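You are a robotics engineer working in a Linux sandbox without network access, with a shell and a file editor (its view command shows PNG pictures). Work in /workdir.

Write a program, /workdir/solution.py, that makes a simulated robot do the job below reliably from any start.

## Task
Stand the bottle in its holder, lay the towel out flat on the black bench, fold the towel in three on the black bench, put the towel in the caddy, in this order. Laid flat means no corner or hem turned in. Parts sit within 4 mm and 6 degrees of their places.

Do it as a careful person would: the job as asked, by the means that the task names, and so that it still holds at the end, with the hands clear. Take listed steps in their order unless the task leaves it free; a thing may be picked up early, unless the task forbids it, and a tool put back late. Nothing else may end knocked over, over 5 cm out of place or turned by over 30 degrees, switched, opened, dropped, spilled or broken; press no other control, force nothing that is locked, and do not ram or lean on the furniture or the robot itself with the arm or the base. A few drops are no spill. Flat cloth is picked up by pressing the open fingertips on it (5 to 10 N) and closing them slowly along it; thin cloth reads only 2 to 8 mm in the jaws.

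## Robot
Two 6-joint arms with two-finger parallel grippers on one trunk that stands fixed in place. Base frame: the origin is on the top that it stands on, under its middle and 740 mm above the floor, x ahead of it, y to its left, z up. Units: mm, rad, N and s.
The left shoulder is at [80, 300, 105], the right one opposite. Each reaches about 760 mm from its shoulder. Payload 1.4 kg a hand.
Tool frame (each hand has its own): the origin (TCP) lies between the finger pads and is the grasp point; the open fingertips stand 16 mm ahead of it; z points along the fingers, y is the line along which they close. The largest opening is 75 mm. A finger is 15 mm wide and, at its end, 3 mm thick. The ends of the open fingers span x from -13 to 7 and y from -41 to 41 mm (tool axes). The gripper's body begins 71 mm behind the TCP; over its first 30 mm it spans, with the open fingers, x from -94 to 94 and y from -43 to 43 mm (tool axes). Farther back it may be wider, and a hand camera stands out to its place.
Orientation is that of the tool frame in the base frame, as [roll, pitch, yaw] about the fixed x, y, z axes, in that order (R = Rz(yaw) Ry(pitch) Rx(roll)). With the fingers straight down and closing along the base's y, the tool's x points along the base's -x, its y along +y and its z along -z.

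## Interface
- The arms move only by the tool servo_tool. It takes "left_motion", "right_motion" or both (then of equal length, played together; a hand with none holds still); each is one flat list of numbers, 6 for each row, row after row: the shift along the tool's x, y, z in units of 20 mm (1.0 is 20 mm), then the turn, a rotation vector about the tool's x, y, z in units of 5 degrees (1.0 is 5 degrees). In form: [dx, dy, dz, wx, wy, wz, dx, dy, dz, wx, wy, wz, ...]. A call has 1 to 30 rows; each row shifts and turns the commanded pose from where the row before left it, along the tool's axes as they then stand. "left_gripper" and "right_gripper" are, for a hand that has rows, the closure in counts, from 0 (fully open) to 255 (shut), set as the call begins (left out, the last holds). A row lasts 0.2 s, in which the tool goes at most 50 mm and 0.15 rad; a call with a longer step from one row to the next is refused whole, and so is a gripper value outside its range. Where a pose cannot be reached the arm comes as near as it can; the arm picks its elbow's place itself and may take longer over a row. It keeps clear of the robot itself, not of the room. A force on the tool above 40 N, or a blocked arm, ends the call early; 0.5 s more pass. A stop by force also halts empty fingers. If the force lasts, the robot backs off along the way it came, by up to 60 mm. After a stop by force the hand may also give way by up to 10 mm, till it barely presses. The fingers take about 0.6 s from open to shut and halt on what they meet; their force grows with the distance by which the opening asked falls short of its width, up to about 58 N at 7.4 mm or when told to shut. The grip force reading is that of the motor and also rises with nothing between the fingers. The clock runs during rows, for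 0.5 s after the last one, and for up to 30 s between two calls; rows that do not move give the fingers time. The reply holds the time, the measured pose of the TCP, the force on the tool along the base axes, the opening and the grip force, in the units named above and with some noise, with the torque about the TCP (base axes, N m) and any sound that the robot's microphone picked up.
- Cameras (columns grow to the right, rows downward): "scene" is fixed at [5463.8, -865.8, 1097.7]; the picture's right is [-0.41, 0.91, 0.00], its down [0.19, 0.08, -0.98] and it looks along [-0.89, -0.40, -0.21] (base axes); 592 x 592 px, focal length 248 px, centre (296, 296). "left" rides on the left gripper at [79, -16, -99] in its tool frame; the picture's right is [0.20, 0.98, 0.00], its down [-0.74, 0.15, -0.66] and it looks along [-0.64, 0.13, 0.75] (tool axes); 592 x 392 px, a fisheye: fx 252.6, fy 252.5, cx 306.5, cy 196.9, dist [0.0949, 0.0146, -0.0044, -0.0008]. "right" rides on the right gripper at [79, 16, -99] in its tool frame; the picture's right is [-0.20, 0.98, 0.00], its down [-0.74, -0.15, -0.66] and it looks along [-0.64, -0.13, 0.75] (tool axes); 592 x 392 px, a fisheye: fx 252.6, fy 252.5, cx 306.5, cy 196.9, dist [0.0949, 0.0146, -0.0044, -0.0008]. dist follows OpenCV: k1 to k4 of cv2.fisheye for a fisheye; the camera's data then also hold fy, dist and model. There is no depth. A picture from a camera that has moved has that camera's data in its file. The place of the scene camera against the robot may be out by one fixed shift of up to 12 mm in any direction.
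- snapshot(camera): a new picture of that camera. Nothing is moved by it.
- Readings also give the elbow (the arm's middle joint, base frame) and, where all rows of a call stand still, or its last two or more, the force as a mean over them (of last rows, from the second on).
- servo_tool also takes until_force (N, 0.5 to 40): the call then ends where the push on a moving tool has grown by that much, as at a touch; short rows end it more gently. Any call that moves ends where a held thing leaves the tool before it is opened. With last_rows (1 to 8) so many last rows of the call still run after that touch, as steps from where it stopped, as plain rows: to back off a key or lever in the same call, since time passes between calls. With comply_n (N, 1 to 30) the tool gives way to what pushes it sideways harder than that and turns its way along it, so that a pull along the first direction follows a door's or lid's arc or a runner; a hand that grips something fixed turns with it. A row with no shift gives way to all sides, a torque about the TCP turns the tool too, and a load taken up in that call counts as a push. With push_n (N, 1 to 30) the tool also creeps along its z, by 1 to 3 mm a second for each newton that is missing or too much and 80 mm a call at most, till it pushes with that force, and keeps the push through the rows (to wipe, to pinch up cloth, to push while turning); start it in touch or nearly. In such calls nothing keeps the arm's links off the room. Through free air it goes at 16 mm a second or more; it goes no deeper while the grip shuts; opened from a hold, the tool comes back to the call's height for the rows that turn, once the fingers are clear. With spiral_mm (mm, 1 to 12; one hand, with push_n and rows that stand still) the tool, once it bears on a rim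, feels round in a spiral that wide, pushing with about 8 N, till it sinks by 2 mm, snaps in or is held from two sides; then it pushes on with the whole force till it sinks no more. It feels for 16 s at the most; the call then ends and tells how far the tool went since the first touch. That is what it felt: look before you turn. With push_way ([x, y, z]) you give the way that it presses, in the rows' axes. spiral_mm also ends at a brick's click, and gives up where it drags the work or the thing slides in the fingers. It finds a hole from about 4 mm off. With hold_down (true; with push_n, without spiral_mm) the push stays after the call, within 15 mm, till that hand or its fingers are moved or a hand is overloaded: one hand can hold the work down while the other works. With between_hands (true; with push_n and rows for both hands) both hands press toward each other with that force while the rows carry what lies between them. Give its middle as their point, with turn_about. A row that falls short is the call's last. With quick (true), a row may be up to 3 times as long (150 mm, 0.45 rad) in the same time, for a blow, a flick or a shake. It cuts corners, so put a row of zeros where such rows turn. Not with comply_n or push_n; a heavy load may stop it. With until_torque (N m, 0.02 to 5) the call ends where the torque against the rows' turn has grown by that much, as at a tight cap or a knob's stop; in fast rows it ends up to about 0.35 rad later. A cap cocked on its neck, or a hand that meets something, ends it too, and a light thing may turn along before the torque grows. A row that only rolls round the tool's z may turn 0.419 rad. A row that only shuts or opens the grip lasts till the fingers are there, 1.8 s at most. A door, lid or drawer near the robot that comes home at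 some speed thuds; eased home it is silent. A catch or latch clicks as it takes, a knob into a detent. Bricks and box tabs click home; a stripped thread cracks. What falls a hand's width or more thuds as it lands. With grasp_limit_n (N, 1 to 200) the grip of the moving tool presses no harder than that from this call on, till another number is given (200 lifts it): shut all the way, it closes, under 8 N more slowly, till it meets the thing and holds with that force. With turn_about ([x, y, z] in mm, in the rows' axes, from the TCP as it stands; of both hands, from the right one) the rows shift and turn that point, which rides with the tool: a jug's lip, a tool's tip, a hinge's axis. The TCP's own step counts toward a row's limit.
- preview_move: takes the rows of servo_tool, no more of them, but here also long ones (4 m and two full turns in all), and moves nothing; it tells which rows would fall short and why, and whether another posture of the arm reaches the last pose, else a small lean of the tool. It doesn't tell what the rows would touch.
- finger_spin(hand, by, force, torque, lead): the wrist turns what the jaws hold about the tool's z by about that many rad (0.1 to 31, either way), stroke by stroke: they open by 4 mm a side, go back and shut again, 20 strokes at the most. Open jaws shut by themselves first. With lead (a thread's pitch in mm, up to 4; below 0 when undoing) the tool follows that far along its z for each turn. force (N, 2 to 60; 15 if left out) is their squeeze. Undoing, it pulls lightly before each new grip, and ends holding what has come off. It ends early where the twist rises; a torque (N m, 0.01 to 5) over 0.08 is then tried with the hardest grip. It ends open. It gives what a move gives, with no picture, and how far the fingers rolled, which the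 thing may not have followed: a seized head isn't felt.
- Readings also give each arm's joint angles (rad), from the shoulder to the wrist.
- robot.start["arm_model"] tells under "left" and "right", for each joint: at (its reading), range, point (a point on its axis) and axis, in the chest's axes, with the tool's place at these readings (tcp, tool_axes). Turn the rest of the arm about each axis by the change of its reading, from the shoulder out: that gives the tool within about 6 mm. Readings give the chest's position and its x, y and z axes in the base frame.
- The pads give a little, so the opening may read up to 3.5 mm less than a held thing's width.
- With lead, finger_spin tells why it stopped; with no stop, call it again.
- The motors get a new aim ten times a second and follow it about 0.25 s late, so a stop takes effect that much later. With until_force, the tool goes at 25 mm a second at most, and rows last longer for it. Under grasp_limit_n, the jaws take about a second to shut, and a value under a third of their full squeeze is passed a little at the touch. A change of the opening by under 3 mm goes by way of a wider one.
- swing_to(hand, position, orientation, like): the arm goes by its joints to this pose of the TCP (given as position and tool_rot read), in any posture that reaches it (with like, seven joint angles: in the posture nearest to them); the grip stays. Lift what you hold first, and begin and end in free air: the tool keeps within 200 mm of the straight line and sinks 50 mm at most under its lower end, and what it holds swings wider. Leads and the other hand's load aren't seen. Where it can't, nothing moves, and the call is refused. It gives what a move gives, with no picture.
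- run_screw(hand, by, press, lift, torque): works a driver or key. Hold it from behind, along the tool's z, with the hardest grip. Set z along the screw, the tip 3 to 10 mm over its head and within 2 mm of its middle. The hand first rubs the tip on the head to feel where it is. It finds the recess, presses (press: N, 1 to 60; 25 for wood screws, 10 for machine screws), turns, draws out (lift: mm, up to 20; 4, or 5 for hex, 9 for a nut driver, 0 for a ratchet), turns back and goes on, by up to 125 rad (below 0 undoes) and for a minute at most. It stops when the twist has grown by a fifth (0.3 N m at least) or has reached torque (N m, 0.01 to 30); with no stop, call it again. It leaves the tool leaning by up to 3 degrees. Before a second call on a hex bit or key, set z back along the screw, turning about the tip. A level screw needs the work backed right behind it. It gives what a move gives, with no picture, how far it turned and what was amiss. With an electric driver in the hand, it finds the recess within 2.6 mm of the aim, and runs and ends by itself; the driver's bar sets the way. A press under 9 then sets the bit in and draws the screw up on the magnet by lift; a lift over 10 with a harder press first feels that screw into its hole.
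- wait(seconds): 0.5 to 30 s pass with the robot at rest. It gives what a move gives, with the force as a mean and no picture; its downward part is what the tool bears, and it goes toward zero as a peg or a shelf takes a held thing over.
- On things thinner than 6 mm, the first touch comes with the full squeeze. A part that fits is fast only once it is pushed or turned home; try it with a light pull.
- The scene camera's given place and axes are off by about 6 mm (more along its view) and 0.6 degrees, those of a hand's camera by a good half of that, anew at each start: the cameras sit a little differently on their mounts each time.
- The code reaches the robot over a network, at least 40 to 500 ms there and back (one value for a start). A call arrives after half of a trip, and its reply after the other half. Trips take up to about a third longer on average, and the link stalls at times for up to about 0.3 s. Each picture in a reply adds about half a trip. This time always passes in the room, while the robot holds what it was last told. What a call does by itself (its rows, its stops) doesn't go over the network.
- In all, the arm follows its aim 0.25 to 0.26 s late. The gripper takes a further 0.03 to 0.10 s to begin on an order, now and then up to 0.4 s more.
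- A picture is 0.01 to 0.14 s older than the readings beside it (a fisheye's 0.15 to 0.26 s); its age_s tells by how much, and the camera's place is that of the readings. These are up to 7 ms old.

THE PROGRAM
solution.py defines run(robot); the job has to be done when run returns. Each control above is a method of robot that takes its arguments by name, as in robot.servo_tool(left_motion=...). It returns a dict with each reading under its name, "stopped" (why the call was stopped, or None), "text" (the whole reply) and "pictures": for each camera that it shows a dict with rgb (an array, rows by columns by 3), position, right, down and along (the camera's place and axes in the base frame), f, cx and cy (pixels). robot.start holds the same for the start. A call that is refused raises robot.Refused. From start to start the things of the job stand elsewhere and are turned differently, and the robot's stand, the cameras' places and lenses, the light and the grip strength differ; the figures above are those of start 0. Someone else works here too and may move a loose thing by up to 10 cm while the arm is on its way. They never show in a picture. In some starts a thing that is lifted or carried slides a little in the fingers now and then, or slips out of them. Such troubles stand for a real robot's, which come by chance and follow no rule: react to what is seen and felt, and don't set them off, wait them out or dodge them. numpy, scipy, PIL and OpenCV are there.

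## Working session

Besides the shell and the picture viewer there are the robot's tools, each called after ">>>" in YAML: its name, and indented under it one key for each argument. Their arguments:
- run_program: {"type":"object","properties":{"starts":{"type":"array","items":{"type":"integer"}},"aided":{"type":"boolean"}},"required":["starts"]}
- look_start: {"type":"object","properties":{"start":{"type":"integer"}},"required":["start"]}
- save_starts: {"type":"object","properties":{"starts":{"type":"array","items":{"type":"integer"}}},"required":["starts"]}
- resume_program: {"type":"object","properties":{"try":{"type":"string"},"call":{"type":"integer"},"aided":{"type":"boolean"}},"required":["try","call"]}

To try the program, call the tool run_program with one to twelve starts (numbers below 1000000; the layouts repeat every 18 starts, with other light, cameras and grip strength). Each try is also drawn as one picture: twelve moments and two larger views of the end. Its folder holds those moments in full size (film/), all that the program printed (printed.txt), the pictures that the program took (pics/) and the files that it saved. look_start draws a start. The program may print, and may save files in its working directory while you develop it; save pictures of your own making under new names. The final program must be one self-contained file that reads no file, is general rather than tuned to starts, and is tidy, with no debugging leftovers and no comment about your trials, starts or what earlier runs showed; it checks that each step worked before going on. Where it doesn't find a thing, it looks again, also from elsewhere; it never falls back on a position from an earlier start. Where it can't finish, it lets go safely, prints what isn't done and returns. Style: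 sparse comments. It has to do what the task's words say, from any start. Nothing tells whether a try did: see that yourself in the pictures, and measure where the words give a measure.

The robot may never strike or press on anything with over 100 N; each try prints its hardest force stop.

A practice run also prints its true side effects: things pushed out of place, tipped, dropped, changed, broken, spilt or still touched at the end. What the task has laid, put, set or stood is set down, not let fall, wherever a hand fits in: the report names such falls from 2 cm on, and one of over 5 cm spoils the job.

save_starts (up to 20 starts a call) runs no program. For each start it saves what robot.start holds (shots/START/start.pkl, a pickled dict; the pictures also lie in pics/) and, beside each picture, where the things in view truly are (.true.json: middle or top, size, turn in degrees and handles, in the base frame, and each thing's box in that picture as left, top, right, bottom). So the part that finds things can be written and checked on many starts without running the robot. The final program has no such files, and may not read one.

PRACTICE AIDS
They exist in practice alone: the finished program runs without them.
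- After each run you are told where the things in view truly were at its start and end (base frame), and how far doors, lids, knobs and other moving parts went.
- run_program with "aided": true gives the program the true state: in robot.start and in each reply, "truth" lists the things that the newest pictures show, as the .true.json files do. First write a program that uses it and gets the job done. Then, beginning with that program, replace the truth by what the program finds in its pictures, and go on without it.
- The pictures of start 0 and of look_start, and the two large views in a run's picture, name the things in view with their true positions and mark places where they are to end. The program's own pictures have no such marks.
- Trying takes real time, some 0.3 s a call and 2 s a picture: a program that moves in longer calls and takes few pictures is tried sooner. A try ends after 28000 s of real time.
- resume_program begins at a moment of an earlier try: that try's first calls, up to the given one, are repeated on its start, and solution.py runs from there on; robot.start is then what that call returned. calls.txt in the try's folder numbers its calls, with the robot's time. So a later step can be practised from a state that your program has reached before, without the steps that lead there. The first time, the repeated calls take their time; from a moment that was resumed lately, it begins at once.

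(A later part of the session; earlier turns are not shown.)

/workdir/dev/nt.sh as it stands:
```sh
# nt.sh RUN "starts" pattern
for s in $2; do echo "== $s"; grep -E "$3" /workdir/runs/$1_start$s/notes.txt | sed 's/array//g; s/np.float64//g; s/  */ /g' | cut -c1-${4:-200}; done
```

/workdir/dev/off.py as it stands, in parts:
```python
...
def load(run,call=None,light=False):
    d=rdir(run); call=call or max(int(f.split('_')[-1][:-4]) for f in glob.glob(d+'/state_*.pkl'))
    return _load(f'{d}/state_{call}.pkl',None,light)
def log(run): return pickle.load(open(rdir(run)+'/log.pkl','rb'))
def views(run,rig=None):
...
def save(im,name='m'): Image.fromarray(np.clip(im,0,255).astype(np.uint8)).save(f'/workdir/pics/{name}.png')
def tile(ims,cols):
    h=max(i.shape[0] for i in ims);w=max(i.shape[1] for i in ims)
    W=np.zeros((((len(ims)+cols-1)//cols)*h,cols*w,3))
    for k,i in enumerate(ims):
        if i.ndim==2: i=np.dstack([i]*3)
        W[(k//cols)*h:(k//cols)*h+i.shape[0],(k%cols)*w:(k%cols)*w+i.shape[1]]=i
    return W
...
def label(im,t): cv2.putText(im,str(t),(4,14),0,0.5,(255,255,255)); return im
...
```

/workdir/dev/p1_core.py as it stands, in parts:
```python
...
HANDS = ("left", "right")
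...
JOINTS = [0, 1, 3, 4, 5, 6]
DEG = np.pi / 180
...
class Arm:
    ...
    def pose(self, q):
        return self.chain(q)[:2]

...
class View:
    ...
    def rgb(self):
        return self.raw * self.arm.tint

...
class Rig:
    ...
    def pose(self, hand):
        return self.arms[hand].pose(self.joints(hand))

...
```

View /workdir/pics/m.png

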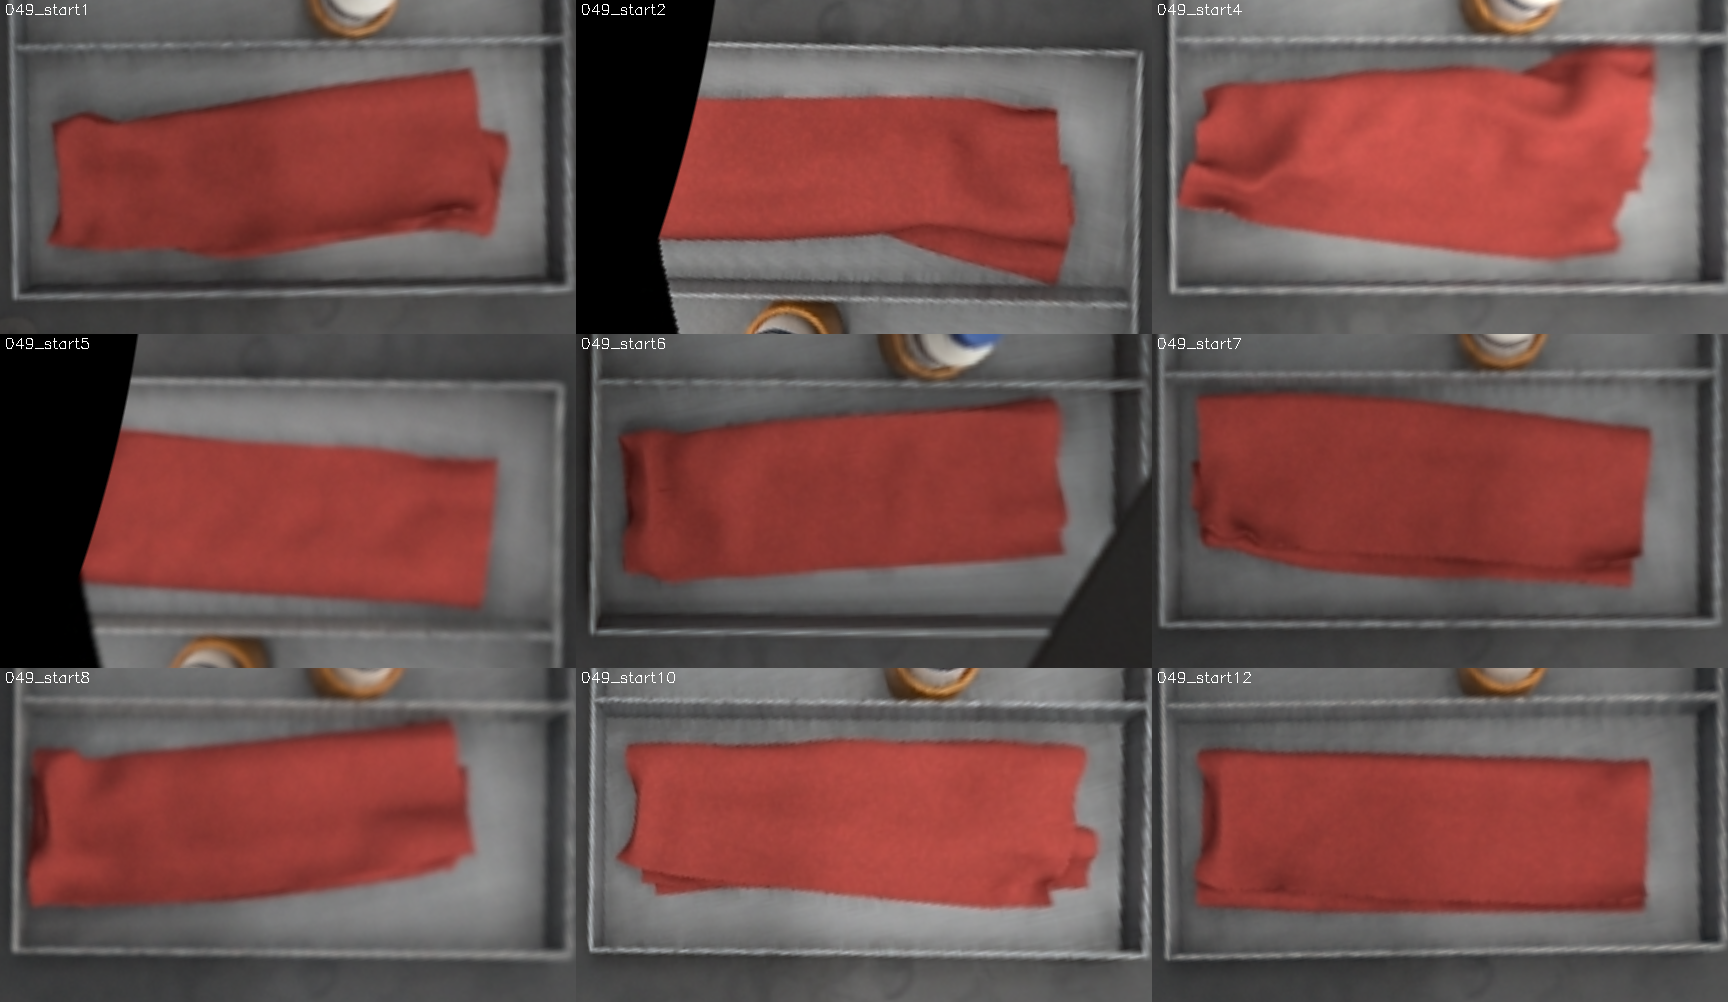

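```bash
cd /workdir/dev; for s in 1 2 4 5 6 7 8 10 12; do echo "== $s"; sed -n '/ACT flat/,/ACT stow/p' ../runs/049_start$s/notes.txt | grep -E "TOWEL|shift|over|pinched" | sed 's/array//g; s/np.float64//g; s/  */ /g; s/^#[0-9]* t=[0-9.]* //' ; done; python3 seq.py 1.25 6 049_start1:-3: 049_start2:-3: 049_start4:-3: 049_start5:-3: 049_start6:-3: 049_start7:-3: 049_start8:-3: 049_start10:-3: 049_start12:-3:
```

```text
== 1
look TOWEL [[163, -146, 14], [169, 138, 11], [453, 139, 1], [442, -142, 12]] open 0.97 top 14.0
look TOWEL [[163, -146, 13], [169, 138, 11], [454, 142, 1], [442, -142, 12]] open 0.97 top 14.0
look TOWEL [[163, -146, 13], [162, 143, 10], [454, 142, 1], [442, -142, 12]] open 0.97 top 14.0
pinched [2.2, 1.6]
shift 61 -10.1
shift 63 -1.8
over [([ 2.4, -2.1, -0.6]), ([0.8, 2.8, 0.5])] [(-0.51), (-0.52)]
over TOWEL [[306, -146, 16], [306, 141, 19], [433, 161, 1], [446, -123, 12]] open 0.67 top 29.0
look TOWEL [[374, -142, 4], [327, 135, 4], [422, 175, 1], [486, -97, 12]] open 0.68 top 16.0
pinched [2.3, 2.3]
shift 61 -3.3
shift 60 -4.7
over [([-0.2, -2.4, -0.1]), ([-0.7, 2.6, 0.1])] [(0.69), (0.49)]
over TOWEL [[383, -141, 1], [336, 135, 5], [281, 143, 12], [333, -139, 23]] open 0.35 top 23.0
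look TOWEL [[390, -131, 1], [297, 136, 4], [226, 124, 25], [320, -134, 11]] open 0.34 top 25.0
== 2
look TOWEL [[438, 134, 1], [442, -152, 9], [153, -166, 1], [161, 119, 15]] open 0.95 top 15.0
look TOWEL [[438, 134, 1], [442, -152, 9], [153, -166, 1], [149, 119, 13]] open 0.96 top 15.0
look TOWEL [[438, 134, 1], [441, -142, 9], [153, -166, 1], [149, 119, 13]] open 0.96 top 15.0
look TOWEL [[438, 134, 1], [442, -137, 9], [155, -168, 1], [149, 119, 13]] open 0.95 top 13.0
pinched [2.1, 2.2]
laid TOWEL [[174, 146, 2], [183, -144, 5], [449, -140, 1], [438, 151, 1]] open 0.91 top 19.0
look TOWEL [[158, 146, 16], [164, -143, 16], [448, -140, 1], [438, 151, 1]] open 0.98 top 16.0
look TOWEL [[149, 147, 10], [163, -143, 16], [448, -140, 1], [438, 151, 1]] open 0.98 top 16.0
look TOWEL [[148, 146, 11], [161, -139, 12], [448, -140, 1], [438, 151, 1]] open 0.99 top 13.0
look TOWEL [[147, 145, 11], [158, -143, 10], [448, -140, 1], [438, 151, 1]] open 0.99 top 14.0
look TOWEL [[147, 145, 11], [157, -144, 9], [448, -140, 1], [438, 151, 1]] open 0.99 top 12.0
look TOWEL [[147, 145, 11], [157, -139, 9], [448, -140, 1], [438, 151, 1]] open 0.99 top 13.0
pinched [1.6, 1.8]
shift 61 -4.5
shift 65 -2.4
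over [([ 1.2, -1. , 2.6]), ([-0.4, 3.3, 0.6])] [(-0.52), (-0.53)]
over TOWEL [[291, 150, 16], [306, -143, 16], [445, -146, 1], [428, 145, 1]] open 0.66 top 26.0
look TOWEL [[318, 147, 16], [296, -140, 18], [470, -150, 1], [468, 137, 1]] open 0.66 top 20.0
pinched [2.4, 2.2]
shift 60 -7.5
shift 60 -11.4
over [([ 2.1, -1.4, 2.2]), ([-1.2, 1. , -0.3])] [(0.63), (0.63)]
over TOWEL [[316, 151, 2], [309, -137, 13], [333, -150, 9], [331, 141, 12]] open 0.33 top 27.0
look TOWEL [[285, 150, 5], [296, -134, 4], [299, -149, 23], [276, 138, 29]] open 0.33 top 29.0
== 4
look TOWEL [[152, -142, 12], [172, 139, 8], [455, 138, 9], [431, -154, 15]] open 0.98 top 16.0
look TOWEL [[152, -142, 12], [168, 144, 13], [455, 138, 9], [431, -154, 15]] open 0.98 top 15.0
look TOWEL [[152, -142, 12], [167, 144, 12], [455, 138, 9], [431, -154, 15]] open 0.98 top 15.0
look TOWEL [[152, -142, 12], [166, 142, 13], [455, 138, 9], [431, -154, 15]] open 0.98 top 15.0
look TOWEL [[151, -145, 12], [157, 140, 12], [448, 142, 9], [432, -152, 15]] open 0.97 top 16.0
pinched [2.1, 1.8]
shift 61 -7.6
shift 60 8.8
over [([-1.8, -2.3, 3.6]), ([1.2, 3.2, 1.5])] [(-0.54), (-0.51)]
over TOWEL [[306, -149, 16], [299, 140, 21], [440, 147, 9], [424, -147, 15]] open 0.64 top 26.0
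look TOWEL [[311, -143, 19], [304, 136, 16], [470, 143, 9], [444, -147, 15]] open 0.65 top 19.0
pinched [1.8, 1.9]
shift 60 -7.1
shift 60 -11.1
over [([ 0.4, -1.6, 2.4]), ([1. , 2.4, 1.4])] [(0.61), (0.66)]
over TOWEL [[316, -147, 6], [317, 133, 15], [328, 150, 20], [307, -137, 19]] open 0.32 top 29.0
look TOWEL [[277, -145, 6], [304, 133, 13], [286, 147, 4], [232, -131, 8]] open 0.33 top 20.0
== 5
look TOWEL [[456, 139, 6], [437, -146, 12], [168, -146, 17], [162, 139, 5]] open 0.97 top 17.0
look TOWEL [[456, 139, 6], [442, -148, 11], [168, -146, 18], [162, 139, 5]] open 0.97 top 18.0
look TOWEL [[455, 140, 6], [442, -148, 11], [168, -146, 17], [161, 139, 6]] open 0.97 top 17.0
look TOWEL [[454, 141, 6], [442, -148, 11], [168, -146, 17], [160, 138, 6]] open 0.97 top 17.0
look TOWEL [[454, 141, 6], [440, -145, 11], [168, -146, 17], [160, 138, 6]] open 0.96 top 17.0
look TOWEL [[453, 142, 6], [440, -145, 11], [168, -146, 17], [160, 137, 6]] open 0.97 top 17.0
look TOWEL [[453, 142, 6], [440, -145, 11], [168, -146, 17], [160, 137, 6]] open 0.97 top 17.0
look TOWEL [[453, 142, 6], [441, -141, 12], [167, -146, 17], [160, 137, 6]] open 0.96 top 17.0
look TOWEL [[453, 143, 7], [449, -148, 11], [167, -147, 15], [160, 137, 6]] open 0.97 top 15.0
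pinched [2.7, 2.3]
shift 60 -10.9
shift 62 -21.0
over [([-0. , -3.3, -0.3]), ([1. , 3.4, 1. ])] [(-0.52), (-0.52)]
over TOWEL [[436, 141, 6], [427, -151, 11], [299, -148, 25], [302, 128, 19]] open 0.65 top 30.0
look TOWEL [[422, 148, 7], [458, -136, 11], [351, -156, 3], [318, 118, 8]] open 0.65 top 18.0
pinched [2.1, 2.3]
shift 61 -13.0
shift 60 -9.0
over [([-0.2, -2.1, 0.4]), ([-1.2, 1.6, -0.4])] [(0.67), (0.57)]
over TOWEL [[289, 127, 11], [311, -157, 26], [366, -155, 3], [323, 120, 10]] open 0.33 top 26.0
look TOWEL [[243, 118, 23], [289, -160, 12], [364, -161, 2], [314, 122, 8]] open 0.34 top 23.0
== 6
look TOWEL [[433, -155, 1], [428, 136, 1], [145, 145, 7], [144, -142, 12]] open 0.98 top 13.0
look TOWEL [[433, -155, 1], [428, 136, 1], [145, 145, 8], [141, -142, 6]] open 0.98 top 9.0
look TOWEL [[433, -155, 1], [428, 136, 1], [145, 145, 8], [141, -142, 7]] open 0.98 top 9.0
look TOWEL [[433, -155, 1], [428, 136, 1], [145, 145, 8], [141, -140, 7]] open 0.98 top 9.0
look TOWEL [[433, -155, 1], [428, 136, 1], [145, 145, 8], [141, -140, 7]] open 0.98 top 9.0
pinched [2.3, 2.3]
shift 61 -3.0
shift 61 -2.6
over [([-0. , 0.1, 3.9]), ([ 0.7, -0.5, 0.1])] [(-0.52), (-0.5)]
over TOWEL [[427, -160, 1], [423, 130, 1], [274, 139, 2], [282, -150, 10]] open 0.69 top 21.0
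look TOWEL [[438, -169, 1], [458, 114, 1], [334, 139, 18], [317, -152, 16]] open 0.69 top 18.0
pinched [2.7, 2.3]
shift 60 -9.5
shift 61 -3.2
over [([-0.7, -1.6, 0.4]), ([1.1, 1.8, 1.8])] [(0.59), (0.66)]
over TOWEL [[284, -149, 10], [295, 130, 18], [338, 142, 17], [315, -152, 17]] open 0.35 top 31.0
look TOWEL [[196, -136, 23], [277, 134, 13], [336, 130, 16], [268, -157, 15]] open 0.36 top 23.0
== 7
look TOWEL [[428, -152, 1], [423, 137, 1], [141, 145, 3], [136, -141, 4]] open 0.96 top 15.0
look TOWEL [[428, -152, 1], [423, 137, 1], [140, 146, 3], [136, -141, 4]] open 0.98 top 12.0
look TOWEL [[428, -152, 1], [423, 137, 1], [139, 146, 2], [136, -141, 4]] open 0.98 top 11.0
look TOWEL [[428, -152, 1], [423, 137, 1], [143, 142, 2], [136, -140, 3]] open 0.96 top 13.0
look TOWEL [[428, -151, 1], [419, 136, 1], [132, 144, 2], [137, -146, 3]] open 0.98 top 10.0
look TOWEL [[428, -151, 1], [421, 139, 1], [132, 144, 2], [137, -146, 3]] open 0.98 top 9.0
pinched [2.1, 2.3]
shift 61 -6.8
shift 61 -11.5
over [([ 0.1, -1.6, -1.2]), ([0.5, 0.2, 0.4])] [(-0.51), (-0.51)]
over TOWEL [[413, -153, 1], [409, 138, 1], [268, 142, 4], [274, -150, 6]] open 0.65 top 22.0
look TOWEL [[440, -151, 1], [433, 133, 1], [327, 144, 18], [331, -150, 18]] open 0.64 top 18.0
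pinched [1.4, 1.9]
shift 60 -11.9
shift 60 -5.6
over [([-1.5, -3.2, 0.2]), ([-0.1, 0.4, -0.3])] [(0.63), (0.61)]
over TOWEL [[303, -149, 8], [296, 131, 12], [337, 145, 18], [345, -146, 15]] open 0.33 top 30.0
look TOWEL [[260, -145, 22], [253, 128, 12], [307, 148, 17], [312, -147, 18]] open 0.35 top 22.0
== 8
look TOWEL [[159, -138, 17], [161, 150, 11], [452, 146, 1], [437, -144, 12]] open 0.99 top 17.0
look TOWEL [[153, -139, 12], [161, 150, 11], [452, 146, 1], [437, -144, 12]] open 0.99 top 12.0
pinched [2.3, 1.7]
shift 61 -7.3
shift 60 3.8
over [([-1.9, -0.7, 2.7]), ([-1.2, 1.6, 1.7])] [(-0.55), (-0.5)]
over TOWEL [[303, -140, 15], [293, 153, 11], [445, 149, 1], [431, -140, 12]] open 0.66 top 25.0
look TOWEL [[331, -134, 6], [359, 151, 19], [467, 144, 1], [435, -144, 13]] open 0.65 top 19.0
pinched [2.2, 2.0]
shift 60 1.5
shift 60 -4.7
over [([-0.9, -3.3, 0.4]), ([-0.7, -0.8, -1.2])] [(0.58), (0.67)]
over TOWEL [[332, -141, 3], [348, 149, 18], [319, 154, 10], [282, -131, 23]] open 0.32 top 29.0
look TOWEL [[277, -144, 3], [351, 139, 15], [277, 152, 25], [208, -121, 13]] open 0.33 top 25.0
== 10
look TOWEL [[158, -138, 17], [154, 151, 16], [437, 156, 7], [441, -132, 5]] open 0.98 top 17.0
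look TOWEL [[158, -138, 17], [147, 150, 11], [437, 156, 7], [441, -132, 5]] open 0.98 top 17.0
look TOWEL [[152, -138, 12], [147, 150, 11], [437, 156, 7], [441, -132, 5]] open 0.99 top 12.0
pinched [2.1, 1.6]
shift 62 -5.3
shift 61 -4.8
over [([ 1. , -2. , 2.2]), ([-0.3, 3. , 0.6])] [(-0.52), (-0.53)]
over TOWEL [[295, -138, 16], [292, 154, 19], [427, 165, 7], [430, -126, 5]] open 0.65 top 23.0
look TOWEL [[311, -134, 19], [272, 155, 13], [437, 167, 9], [453, -117, 5]] open 0.64 top 19.0
pinched [2.0, 2.2]
shift 62 -1.2
shift 60 -23.6
over [([-0.4, -1.3, 3.3]), ([-1.5, 2.1, -0.1])] [(0.64), (0.59)]
over TOWEL [[335, -142, 8], [278, 143, 14], [286, 166, 23], [320, -123, 18]] open 0.35 top 26.0
look TOWEL [[311, -143, 8], [275, 143, 12], [279, 163, 12], [296, -122, 17]] open 0.36 top 17.0
== 12
look TOWEL [[445, -158, 1], [443, 131, 1], [164, 143, 8], [163, -149, 1]] open 0.98 top 16.0
look TOWEL [[445, -158, 1], [444, 131, 1], [164, 143, 8], [163, -149, 1]] open 0.98 top 16.0
look TOWEL [[445, -158, 1], [445, 125, 1], [164, 143, 8], [163, -149, 1]] open 0.98 top 16.0
look TOWEL [[445, -158, 1], [445, 119, 1], [164, 143, 8], [163, -149, 1]] open 0.97 top 16.0
look TOWEL [[445, -158, 1], [448, 138, 1], [163, 143, 8], [163, -149, 1]] open 0.99 top 16.0
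look TOWEL [[445, -158, 1], [448, 138, 1], [159, 142, 7], [154, -138, 1]] open 1.0 top 14.0
look TOWEL [[445, -158, 1], [448, 138, 1], [158, 141, 7], [155, -138, 1]] open 1.0 top 14.0
look TOWEL [[445, -158, 1], [448, 138, 1], [159, 141, 8], [154, -134, 1]] open 1.0 top 11.0
look TOWEL [[441, -160, 1], [447, 137, 1], [160, 143, 8], [146, -147, 1]] open 1.0 top 8.0
pinched [2.2, 1.9]
shift 61 -9.3
shift 60 -9.3
over [([-0.1, -2.6, -1.2]), ([0.9, 3. , 1.3])] [(-0.54), (-0.52)]
over TOWEL [[431, -161, 1], [436, 136, 1], [299, 141, 14], [287, -141, 6]] open 0.65 top 24.0
look TOWEL [[472, -145, 1], [426, 144, 1], [323, 126, 9], [316, -144, 21]] open 0.65 top 31.0
pinched [1.5, 1.9]
shift 60 -7.0
shift 60 0.8
over [([ 1.4, -2.1, 0.2]), ([-0.4, -2.3, -0.6])] [(0.68), (0.55)]
over TOWEL [[332, -159, 7], [275, 107, 28], [335, 132, 6], [372, -140, 17]] open 0.36 top 28.0
look TOWEL [[319, -161, 19], [238, 115, 10], [299, 139, 2], [375, -133, 15]] open 0.36 top 21.0
```

View /workdir/pics/m.png

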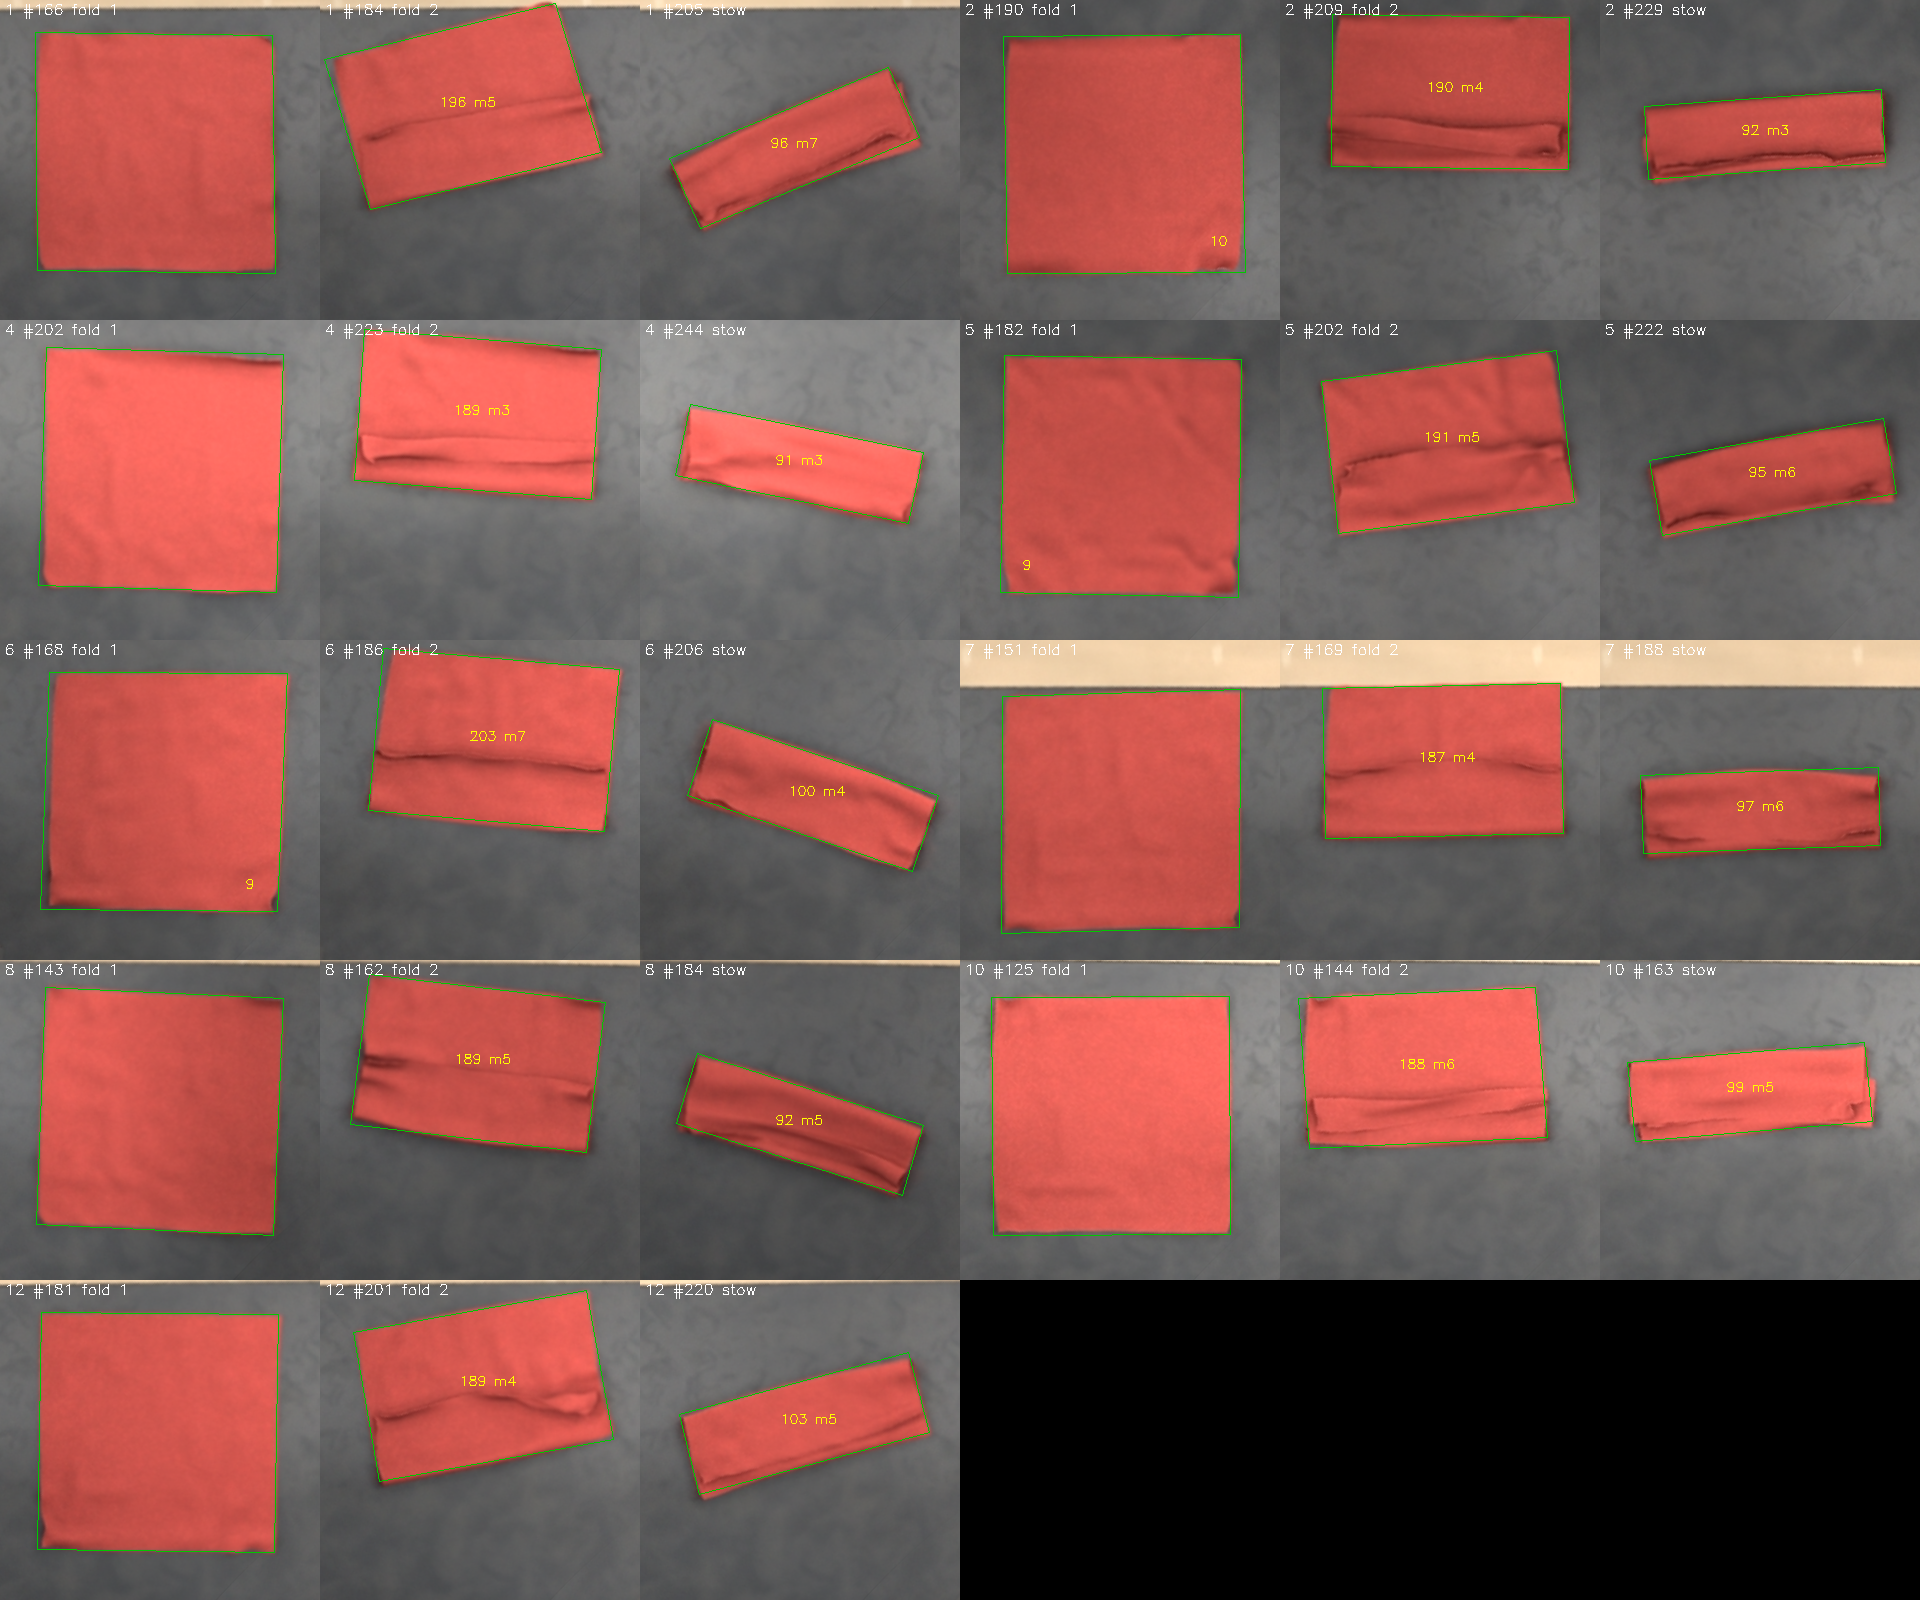

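```bash
cd /workdir/dev; cat > q.py <<'E'
from off import *
ims=[]
for s in (2,4,10,1,6,8):
    run=f'049_start{s}'; V=views(run); L=log(run)
    mid=[v for v in V if 0.3<v.width<5 and 50<v.arm.pose(v.q)[0][2]<95]
    for v in mid[-4:-2]: ims.append(label(np.ascontiguousarray(v.rgb[:300,60:540]),f'{s} {v.hand} {v.i}'))
save(tile(ims,4))
E
python3 q.py
```

```text
(no output)
```

View /workdir/pics/m.png

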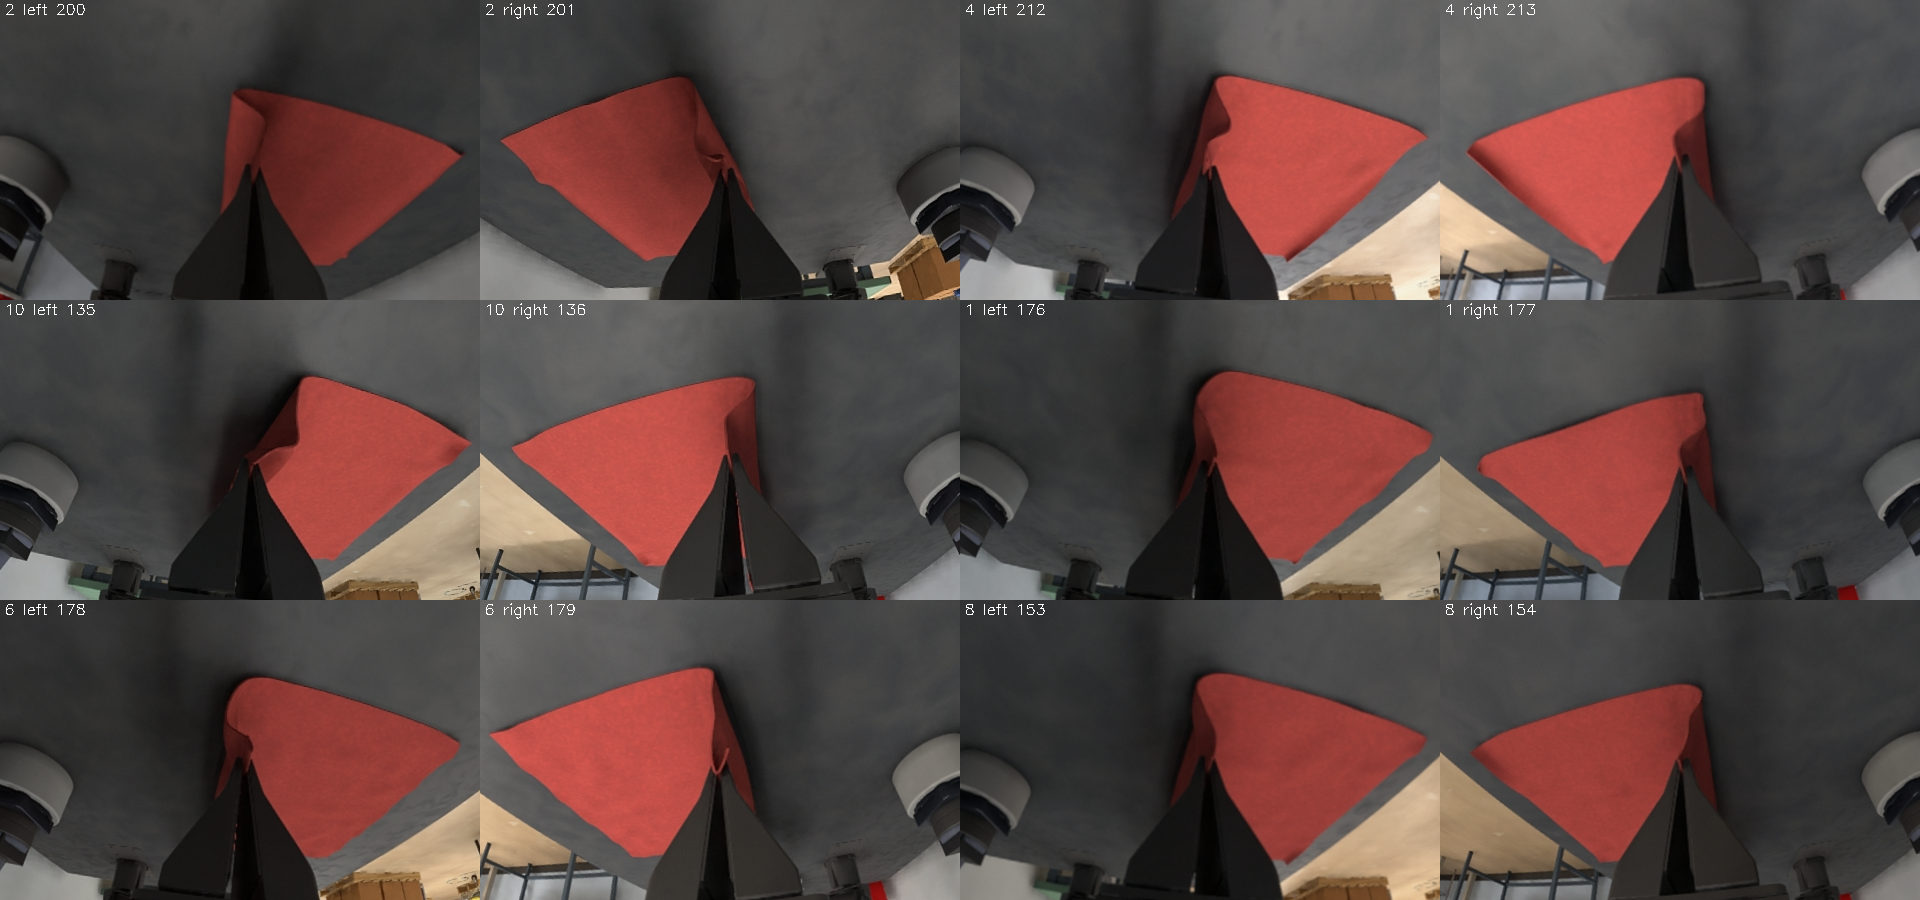

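```bash
cd /workdir/dev; for s in 0 9; do echo == $s; grep -n -A14 "ACT again" ../runs/049_start$s/notes.txt | cut -c1-330; done; cat > q.py <<'E'
from off import *
for s in (0,9):
    run=f'049_start{s}'; L=log(run); rig=load(run,light=True)
    k=[i for i,(n,kw,r) in enumerate(L) if n=='servo_tool' and 'out of reach' in r['text']][0]
    for i in range(k-2,k+8):
        n,kw,r=L[i]
        print(i,n,{a:(len(b)//6 if 'motion' in a else b) for a,b in kw.items()})
        if 'left_position' in r:
            for h in HANDS: print('   ',h,r[h+'_position'],np.array(r[h+'_joint angles'])[JOINTS]/DEG, r['_sent'][h]/DEG)
    print(L[k][2]['text'][:900]); print(L[k+3][2]['text'][:600])
E
python3 q.py
```

```text
== 0
15:#72 t=130.7 ACT again 59
16-#72 t=130.7 sides [58.8 11.6  8.1 58.8]
17-#76 t=138.7 corner left [443.3 156.4] [441.7 157.9]
18-#77 t=138.7 corner right [ 444.8 -129.7] [ 441.7 -131.4]
19-#80 t=145.0 pinched [1.7, 1.9]
20-#90 t=158.0 laid flipped 141 28 16
21-#90 t=158.0 laid TOWEL [[180, -140, 14], [178, 140, 6], [443, 150, 10], [431, -141, 16]] open 0.9 top 26.0
22-#93 t=160.7    [short] right hand out of reach, approached as far as the arm can: row 2 (row 2: the arm would meet the robot's body; short by 6.0 mm and 0.0 rad)
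23-#95 t=164.0    [short] right hand out of reach, approached as far as the arm can: row 1 (row 1: the arm would meet the robot's body; short by 13.0 mm and 0.0 rad)
24-#96 t=164.8    [short] left hand out of reach, approached as far as the arm can: row 1 (row 1: the arm would meet the robot's body; short by 17.0 mm and 0.0 rad)
25-#97 t=165.8    [short] right hand out of reach, approached as far as the arm can: row 1 (row 1: the arm would meet the robot's body; short by 19.0 mm and 0.0 rad)
26-#98 t=166.6    [short] left hand out of reach, approached as far as the arm can: row 1 (row 1: the arm would meet the robot's body; short by 20.0 mm and 0.0 rad)
27-#101 t=169.1    [short] left hand out of reach, approached as far as the arm can: row 1 (row 1: the arm would meet the robot's body; short by 7.0 mm and 0.087 rad)
28-#101 t=169.1    [short] right hand out of reach, approached as far as the arm can: row 1 (row 1: the arm would meet the robot's body; short by 11.0 mm and 0.122 rad)
29-#103 t=172.2    [short] right hand out of reach, approached as far as the arm can: row 1 (row 1: the arm would meet the robot's body; short by 13.0 mm and 0.0 rad)
== 9
17:#93 t=180.1 ACT again 51
18-#93 t=180.1 sides [50.9 13.2  9.  50.9]
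19-#97 t=189.8 corner left [438.  164.6] [437.6 161.3]
20-#98 t=189.8 corner right [ 444.1 -122.1] [ 441.8 -124.2]
21-#101 t=197.8 pinched [2.0, 2.2]
22-#111 t=212.8 laid flipped 141 28 16
23-#111 t=212.8 laid TOWEL [[186, -137, 5], [187, 143, 7], [452, 149, 4], [432, -145, 17]] open 0.91 top 26.0
24-#114 t=220.6    [short] right hand out of reach, approached as far as the arm can: row 2 (row 2: the arm would meet the robot's body; short by 11.0 mm and 0.0 rad)
25-#116 t=223.8    [short] left hand out of reach, approached as far as the arm can: row 2 (row 2: the arm would meet the robot's body; short by 13.0 mm and 0.0 rad)
26-#117 t=225.1    [short] right hand out of reach, approached as far as the arm can: row 1 (row 1: the arm would meet the robot's body; short by 16.0 mm and 0.0 rad)
27-#118 t=226.1    [short] left hand out of reach, approached as far as the arm can: row 1 (row 1: the arm would meet the robot's body; short by 20.0 mm and 0.0 rad)
28-#119 t=227.1    [short] right hand out of reach, approached as far as the arm can: row 1 (row 1: the arm would meet the robot's body; short by 21.0 mm and 0.0 rad)
29-#122 t=230.2    [short] left hand out of reach, approached as far as the arm can: row 1 (row 1: the arm would meet the robot's body; short by 10.0 mm and 0.122 rad)
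30-#122 t=230.2    [short] right hand out of reach, approached as far as the arm can: row 1 (row 1: the arm would meet the robot's body; short by 11.0 mm and 0.122 rad)
31-#124 t=233.3    [short] left hand out of reach, approached as far as the arm can: row 1 (row 1: the arm would meet the robot's body; short by 20.0 mm and 0.0 rad)
91 servo_tool {'left_motion': 4, 'left_gripper': 201, 'right_motion': 4, 'right_gripper': 201}
    left [177.3, 144.0, 20.1] [ 59.4 -37.8 157.4  29.4  88.7 -34.8] [ 60.2 -37.6 157.4  29.9  89.3 -33.9]
    right [173.6, -127.2, 28.3] [ 62.  -38.1 156.7  27.3  88.3 -33.3] [ 62.7 -38.4 156.9  27.8  88.8 -32.7]
92 servo_tool {'left_motion': 3, 'right_motion': 3}
    left [157.6, 143.3, 22.2] [ 66.9 -40.9 157.7  32.3  92.4 -28.5] [ 67.9 -40.9 157.9  32.8  93.3 -27.3]
    right [151.7, -126.6, 30.7] [ 70.1 -41.4 157.2  30.   92.6 -26.6] [ 70.4 -41.5 157.3  30.6  92.8 -26.1]
93 servo_tool {'left_motion': 6, 'right_motion': 6}
    left [160.7, 141.9, 44.8] [ 66.  -42.3 153.2  37.6  91.9 -30.1] [ 66.3 -42.1 135.5  55.6  92.1 -29. ]
    right [151.5, -129.5, 43.5] [ 69.7 -42.6 154.4  34.3  92.4 -26.8] [ 69.6 -41.9 134.8  52.9  92.3 -27. ]
94 servo_tool {'left_motion': 4, 'left_gripper': 51, 'right_motion': 4, 'right_gripper': 51}
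    left [160.4, 141.0, 44.8] [ 66.2 -42.3 153.3  37.3  91.9 -30.1] [ 66.  -42.3 153.2  37.6  91.9 -30.1]
    right [151.6, -128.9, 44.2] [ 69.8 -42.4 154.2  34.4  92.4 -26.8] [ 69.7 -42.6 154.4  34.3  92.4 -26.8]
95 servo_tool {'right_motion': 8}
    left [160.4, 141.0, 44.8] [ 66.2 -42.4 153.3  37.3  91.9 -30.1] [ 66.  -42.3 153.2  37.6  91.9 -30.1]
    right [151.6, -128.8, 44.3] [ 69.8 -42.4 154.1  34.4  92.4 -26.8] [ 70.2 -44.9 128.4  62.8  92.7 -26.4]
96 servo_tool {'left_motion': 6}
    left [161.8, 142.2, 48.4] [ 65.9 -43.1 152.9  38.1  92.2 -30.2] [ 65.9 -45.8 129.9  64.2  91.8 -30.3]
    right [151.6, -128.8, 44.4] [ 69.8 -42.4 154.1  34.4  92.4 -26.8] [ 69.8 -42.4 154.1  34.4  92.4 -26.8]
97 servo_tool {'right_motion': 7}
    left [161.7, 142.1, 48.5] [ 66.  -43.1 152.9  38.1  92.2 -30.2] [ 65.9 -43.1 152.9  38.1  92.2 -30.2]
    right [151.6, -128.7, 44.4] [ 69.8 -42.4 154.1  34.4  92.4 -26.8] [ 70.2 -44.9 128.4  62.8  92.7 -26.4]
98 servo_tool {'left_motion': 6}
    left [161.7, 142.1, 48.5] [ 66.  -43.1 152.8  38.1  92.2 -30.2] [ 65.9 -46.2 130.1  64.2  92.1 -30.3]
    right [151.6, -128.7, 44.5] [ 69.8 -42.4 154.1  34.4  92.4 -26.8] [ 69.8 -42.4 154.1  34.4  92.4 -26.8]
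99 swing_to {'hand': 'left', 'position': [161.54241974001158, 141.6091338185881, 48.889380451043415], 'orientation': [2.8051384189695336, 0.46012657495125686, 1.3941550193251135], 'like': [1.152, -0.752, 0.0, 2.667, 0.665, 1.609, -0.527]}
    left [161.6, 142.0, 48.0] [ 66.1 -42.9 152.9  38.   92.3 -30.2] [ 66.  -43.1 152.8  38.1  92.2 -30.2]
    right [151.6, -128.7, 44.5] [ 69.8 -42.4 154.1  34.4  92.4 -26.8] [ 69.8 -42.4 154.1  34.4  92.4 -26.8]
100 swing_to {'hand': 'right', 'position': [151.79400709917616, -128.6706358393723, 44.47320129855171], 'orientation': [-2.8128459285353, 0.5029169613645808, -1.3833414239595354], 'like': [1.218, -0.74, 0.0, 2.69, 0.6, 1.613, -0.468]}
    left [161.7, 142.0, 48.0] [ 66.1 -42.9 152.9  38.1  92.2 -30.2] [ 66.  -43.1 152.8  38.1  92.2 -30.2]
    right [151.4, -129.1, 44.3] [ 69.8 -42.4 154.1  34.5  92.4 -26.8] [ 69.8 -42.4 154.1  34.4  92.4 -26.8]
clock: 161.8
left_position: [160.7, 141.9, 44.8]
left_tool_rot: [2.817, 0.454, 1.398]
left_ft_force: [-1.6, -0.8, -3.9]
left_torque: [-0.15, -0.04, -0.16]
left_gripper_width: 15.5
left_gripper_force: 0.1
left_joint angles: [1.152, -0.738, 0.0, 2.674, 0.656, 1.604, -0.525]
left_elbow: [-3.5, 446.6, 300.7]
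right_position: [151.5, -129.5, 43.5]
right_tool_rot: [-2.813, 0.503, -1.384]
right_ft_force: [-0.3, 0.4, -2.6]
right_torque: [0.03, -0.03, -0.02]
right_gripper_width: 15.8
right_gripper_force: 0.0
right_joint angles: [1.216, -0.744, 0.0, 2.695, 0.599, 1.613, -0.468]
right_elbow: [5.7, -450.4, 300.6]
right hand out of reach, approached as far as the arm can: row 2 (row 2: the arm would meet the robot's body; short by 6.0 mm and 0.0 rad)
left joints allow a turn about the tool's z of: [1.396, 0.0]
right joints allow a turn about the tool's z of: [0.0, -1.396]
chest position: [0.0, -0.2, 1
clock: 165.8
left_position: [161.8, 142.2, 48.4]
left_tool_rot: [2.807, 0.459, 1.396]
left_ft_force: [-0.3, -1.5, -2.7]
left_torque: [-0.2, 0.01, -0.13]
left_gripper_width: 60.2
left_gripper_force: 0.0
left_joint angles: [1.15, -0.752, 0.0, 2.669, 0.665, 1.609, -0.527]
left_elbow: [-4.8, 444.7, 296.1]
left hand out of reach, approached as far as the arm can: row 1 (row 1: the arm would meet the robot's body; short by 17.0 mm and 0.0 rad)
right_position: [151.6, -128.8, 44.4]
right_tool_rot: [-2.815, 0.503, -1.384]
right_ft_force: [-0.2, -1.8, -3.0]
right_torque: [0.03, 0.01, 0.01]
right_grippe
112 servo_tool {'left_motion': 4, 'left_gripper': 201, 'right_motion': 4, 'right_gripper': 201}
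    left [182.7, 134.1, 30.0] [ 61.5 -38.8 156.9  27.5  91.4 -34.1] [ 62.5 -38.4 156.9  27.5  92.2 -33.2]
    right [175.1, -128.7, 30.9] [ 61.9 -38.7 156.4  27.9  89.2 -31.7] [ 61.4 -38.2 156.2  28.3  88.8 -32.1]
113 servo_tool {'left_motion': 3, 'right_motion': 3}
    left [162.5, 131.6, 32.4] [ 69.3 -41.4 157.2  30.   95.5 -27.8] [ 70.3 -41.4 157.4  30.3  96.3 -26.5]
    right [155.4, -126.9, 33.7] [ 69.  -41.4 156.6  30.3  92.7 -25.6] [ 69.  -41.4 156.6  31.1  92.8 -25.5]
114 servo_tool {'left_motion': 6, 'right_motion': 6}
    left [163.7, 135.8, 52.4] [ 68.3 -43.4 153.1  36.2  95.1 -28.6] [ 69.1 -41.8 134.7  52.9  95.4 -28. ]
    right [155.1, -128.8, 39.2] [ 68.7 -41.8 155.2  32.5  92.6 -25.8] [ 68.3 -41.8 134.1  53.2  92.4 -26.2]
115 servo_tool {'left_motion': 4, 'left_gripper': 51, 'right_motion': 4, 'right_gripper': 51}
    left [163.9, 135.6, 52.7] [ 68.2 -43.3 153.   36.2  95.  -28.9] [ 68.3 -43.4 153.1  36.2  95.1 -28.6]
    right [155.5, -128.0, 42.1] [ 68.8 -42.2 154.8  32.8  92.6 -25.7] [ 68.7 -41.8 155.2  32.5  92.6 -25.8]
116 servo_tool {'left_motion': 7}
    left [161.1, 141.1, 62.7] [ 68.4 -45.3 151.2  40.2  95.  -28.8] [ 68.7 -45.3 128.6  62.8  95.3 -28.4]
    right [155.5, -128.0, 42.2] [ 68.8 -42.2 154.8  32.8  92.6 -25.7] [ 68.7 -41.8 155.2  32.5  92.6 -25.8]
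117 servo_tool {'right_motion': 8}
    left [161.1, 141.0, 62.8] [ 68.4 -45.3 151.2  40.2  95.  -28.8] [ 68.4 -45.3 151.2  40.2  95.  -28.8]
    right [155.5, -128.0, 42.2] [ 68.8 -42.2 154.8  32.8  92.6 -25.7] [ 69.  -45.  127.9  62.6  92.7 -25.6]
118 servo_tool {'left_motion': 6}
    left [161.1, 141.0, 62.9] [ 68.4 -45.3 151.1  40.2  95.  -28.8] [ 69.  -46.4 128.7  64.   95.3 -28.3]
    right [155.5, -128.0, 42.2] [ 68.8 -42.2 154.8  32.8  92.6 -25.7] [ 68.8 -42.2 154.8  32.8  92.6 -25.7]
119 servo_tool {'right_motion': 7}
    left [161.1, 141.0, 62.9] [ 68.4 -45.3 151.1  40.2  95.  -28.8] [ 68.4 -45.3 151.1  40.2  95.  -28.8]
    right [155.5, -128.0, 42.3] [ 68.8 -42.2 154.8  32.8  92.6 -25.7] [ 69.  -45.  127.9  62.6  92.7 -25.6]
120 swing_to {'hand': 'left', 'position': [161.41427637207244, 140.66749748280435, 63.15973831029096], 'orientation': [2.7583353630721485, 0.4727039239684194, 1.3778034200637699], 'like': [1.194, -0.791, 0.0, 2.637, 0.702, 1.658, -0.503]}
    left [161.1, 140.8, 63.2] [ 68.4 -45.4 151.1  40.2  95.  -28.8] [ 68.4 -45.3 151.1  40.2  95.  -28.8]
    right [155.5, -127.9, 42.3] [ 68.8 -42.2 154.8  32.8  92.6 -25.7] [ 68.8 -42.2 154.8  32.8  92.6 -25.7]
121 swing_to {'hand': 'right', 'position': [155.44167856396516, -127.57509111347358, 42.398875184542135], 'orientation': [-2.813093702395632, 0.5188425767335446, -1.4176937690416298], 'like': [1.201, -0.737, 0.0, 2.702, 0.572, 1.616, -0.449]}
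    left [161.1, 140.8, 63.2] [ 68.4 -45.4 151.1  40.2  95.  -28.8] [ 68.4 -45.3 151.1  40.2  95.  -28.8]
    right [155.6, -128.0, 42.3] [ 68.8 -42.2 154.8  32.8  92.6 -25.8] [ 68.8 -42.2 154.8  32.8  92.6 -25.7]
clock: 221.9
left_position: [163.7, 135.8, 52.4]
left_tool_rot: [2.758, 0.477, 1.384]
left_ft_force: [-1.4, -0.6, -3.5]
left_torque: [-0.05, -0.06, 0.02]
left_gripper_width: 15.7
left_gripper_force: 0.1
left_joint angles: [1.192, -0.757, 0.0, 2.672, 0.632, 1.66, -0.499]
left_elbow: [2.7, 454.3, 298.7]
right_position: [155.1, -128.8, 39.2]
right_tool_rot: [-2.817, 0.512, -1.421]
right_ft_force: [-0.5, 0.2, -2.8]
right_torque: [0.05, -0.02, -0.05]
right_gripper_width: 16.1
right_gripper_force: 0.0
right_joint angles: [1.199, -0.73, 0.0, 2.709, 0.567, 1.616, -0.45]
right_elbow: [3.9, -444.3, 303.2]
right hand out of reach, approached as far as the arm can: row 2 (row 2: the arm would meet the robot's body; short by 11.0 mm and 0.0 rad)
left joints allow a turn about the tool's z of: [1.396, 0.0]
right joints allow a turn about the tool's z of: [0.0, -1.396]
chest position: [0.1, 0.0, 105.0]
clock: 226.1
left_position: [161.1, 141.0, 62.8]
left_tool_rot: [2.759, 0.472, 1.379]
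left_ft_force: [-0.8, 1.5, -1.8]
left_torque: [-0.04, -0.02, -0.03]
left_gripper_width: 59.6
left_gripper_force: 0.0
left_joint angles: [1.194, -0.791, 0.0, 2.639, 0.702, 1.658, -0.503]
left_elbow: [-1.3, 457.3, 291.0]
right_position: [155.5, -128.0, 42.2]
right_tool_rot: [-2.813, 0.517, -1.418]
right_ft_force: [-0.6, 0.0, -0.7]
right_torque: [-0.01, -0.02, 0.02]
right_gripper_width: 59.8
right_gripper_force: 0.1
right_joint angles: [1.201, -0.737, 0.0, 2.702, 0.572, 1.616, -0.449]
right_elbow: [2.9, -446.5, 
```

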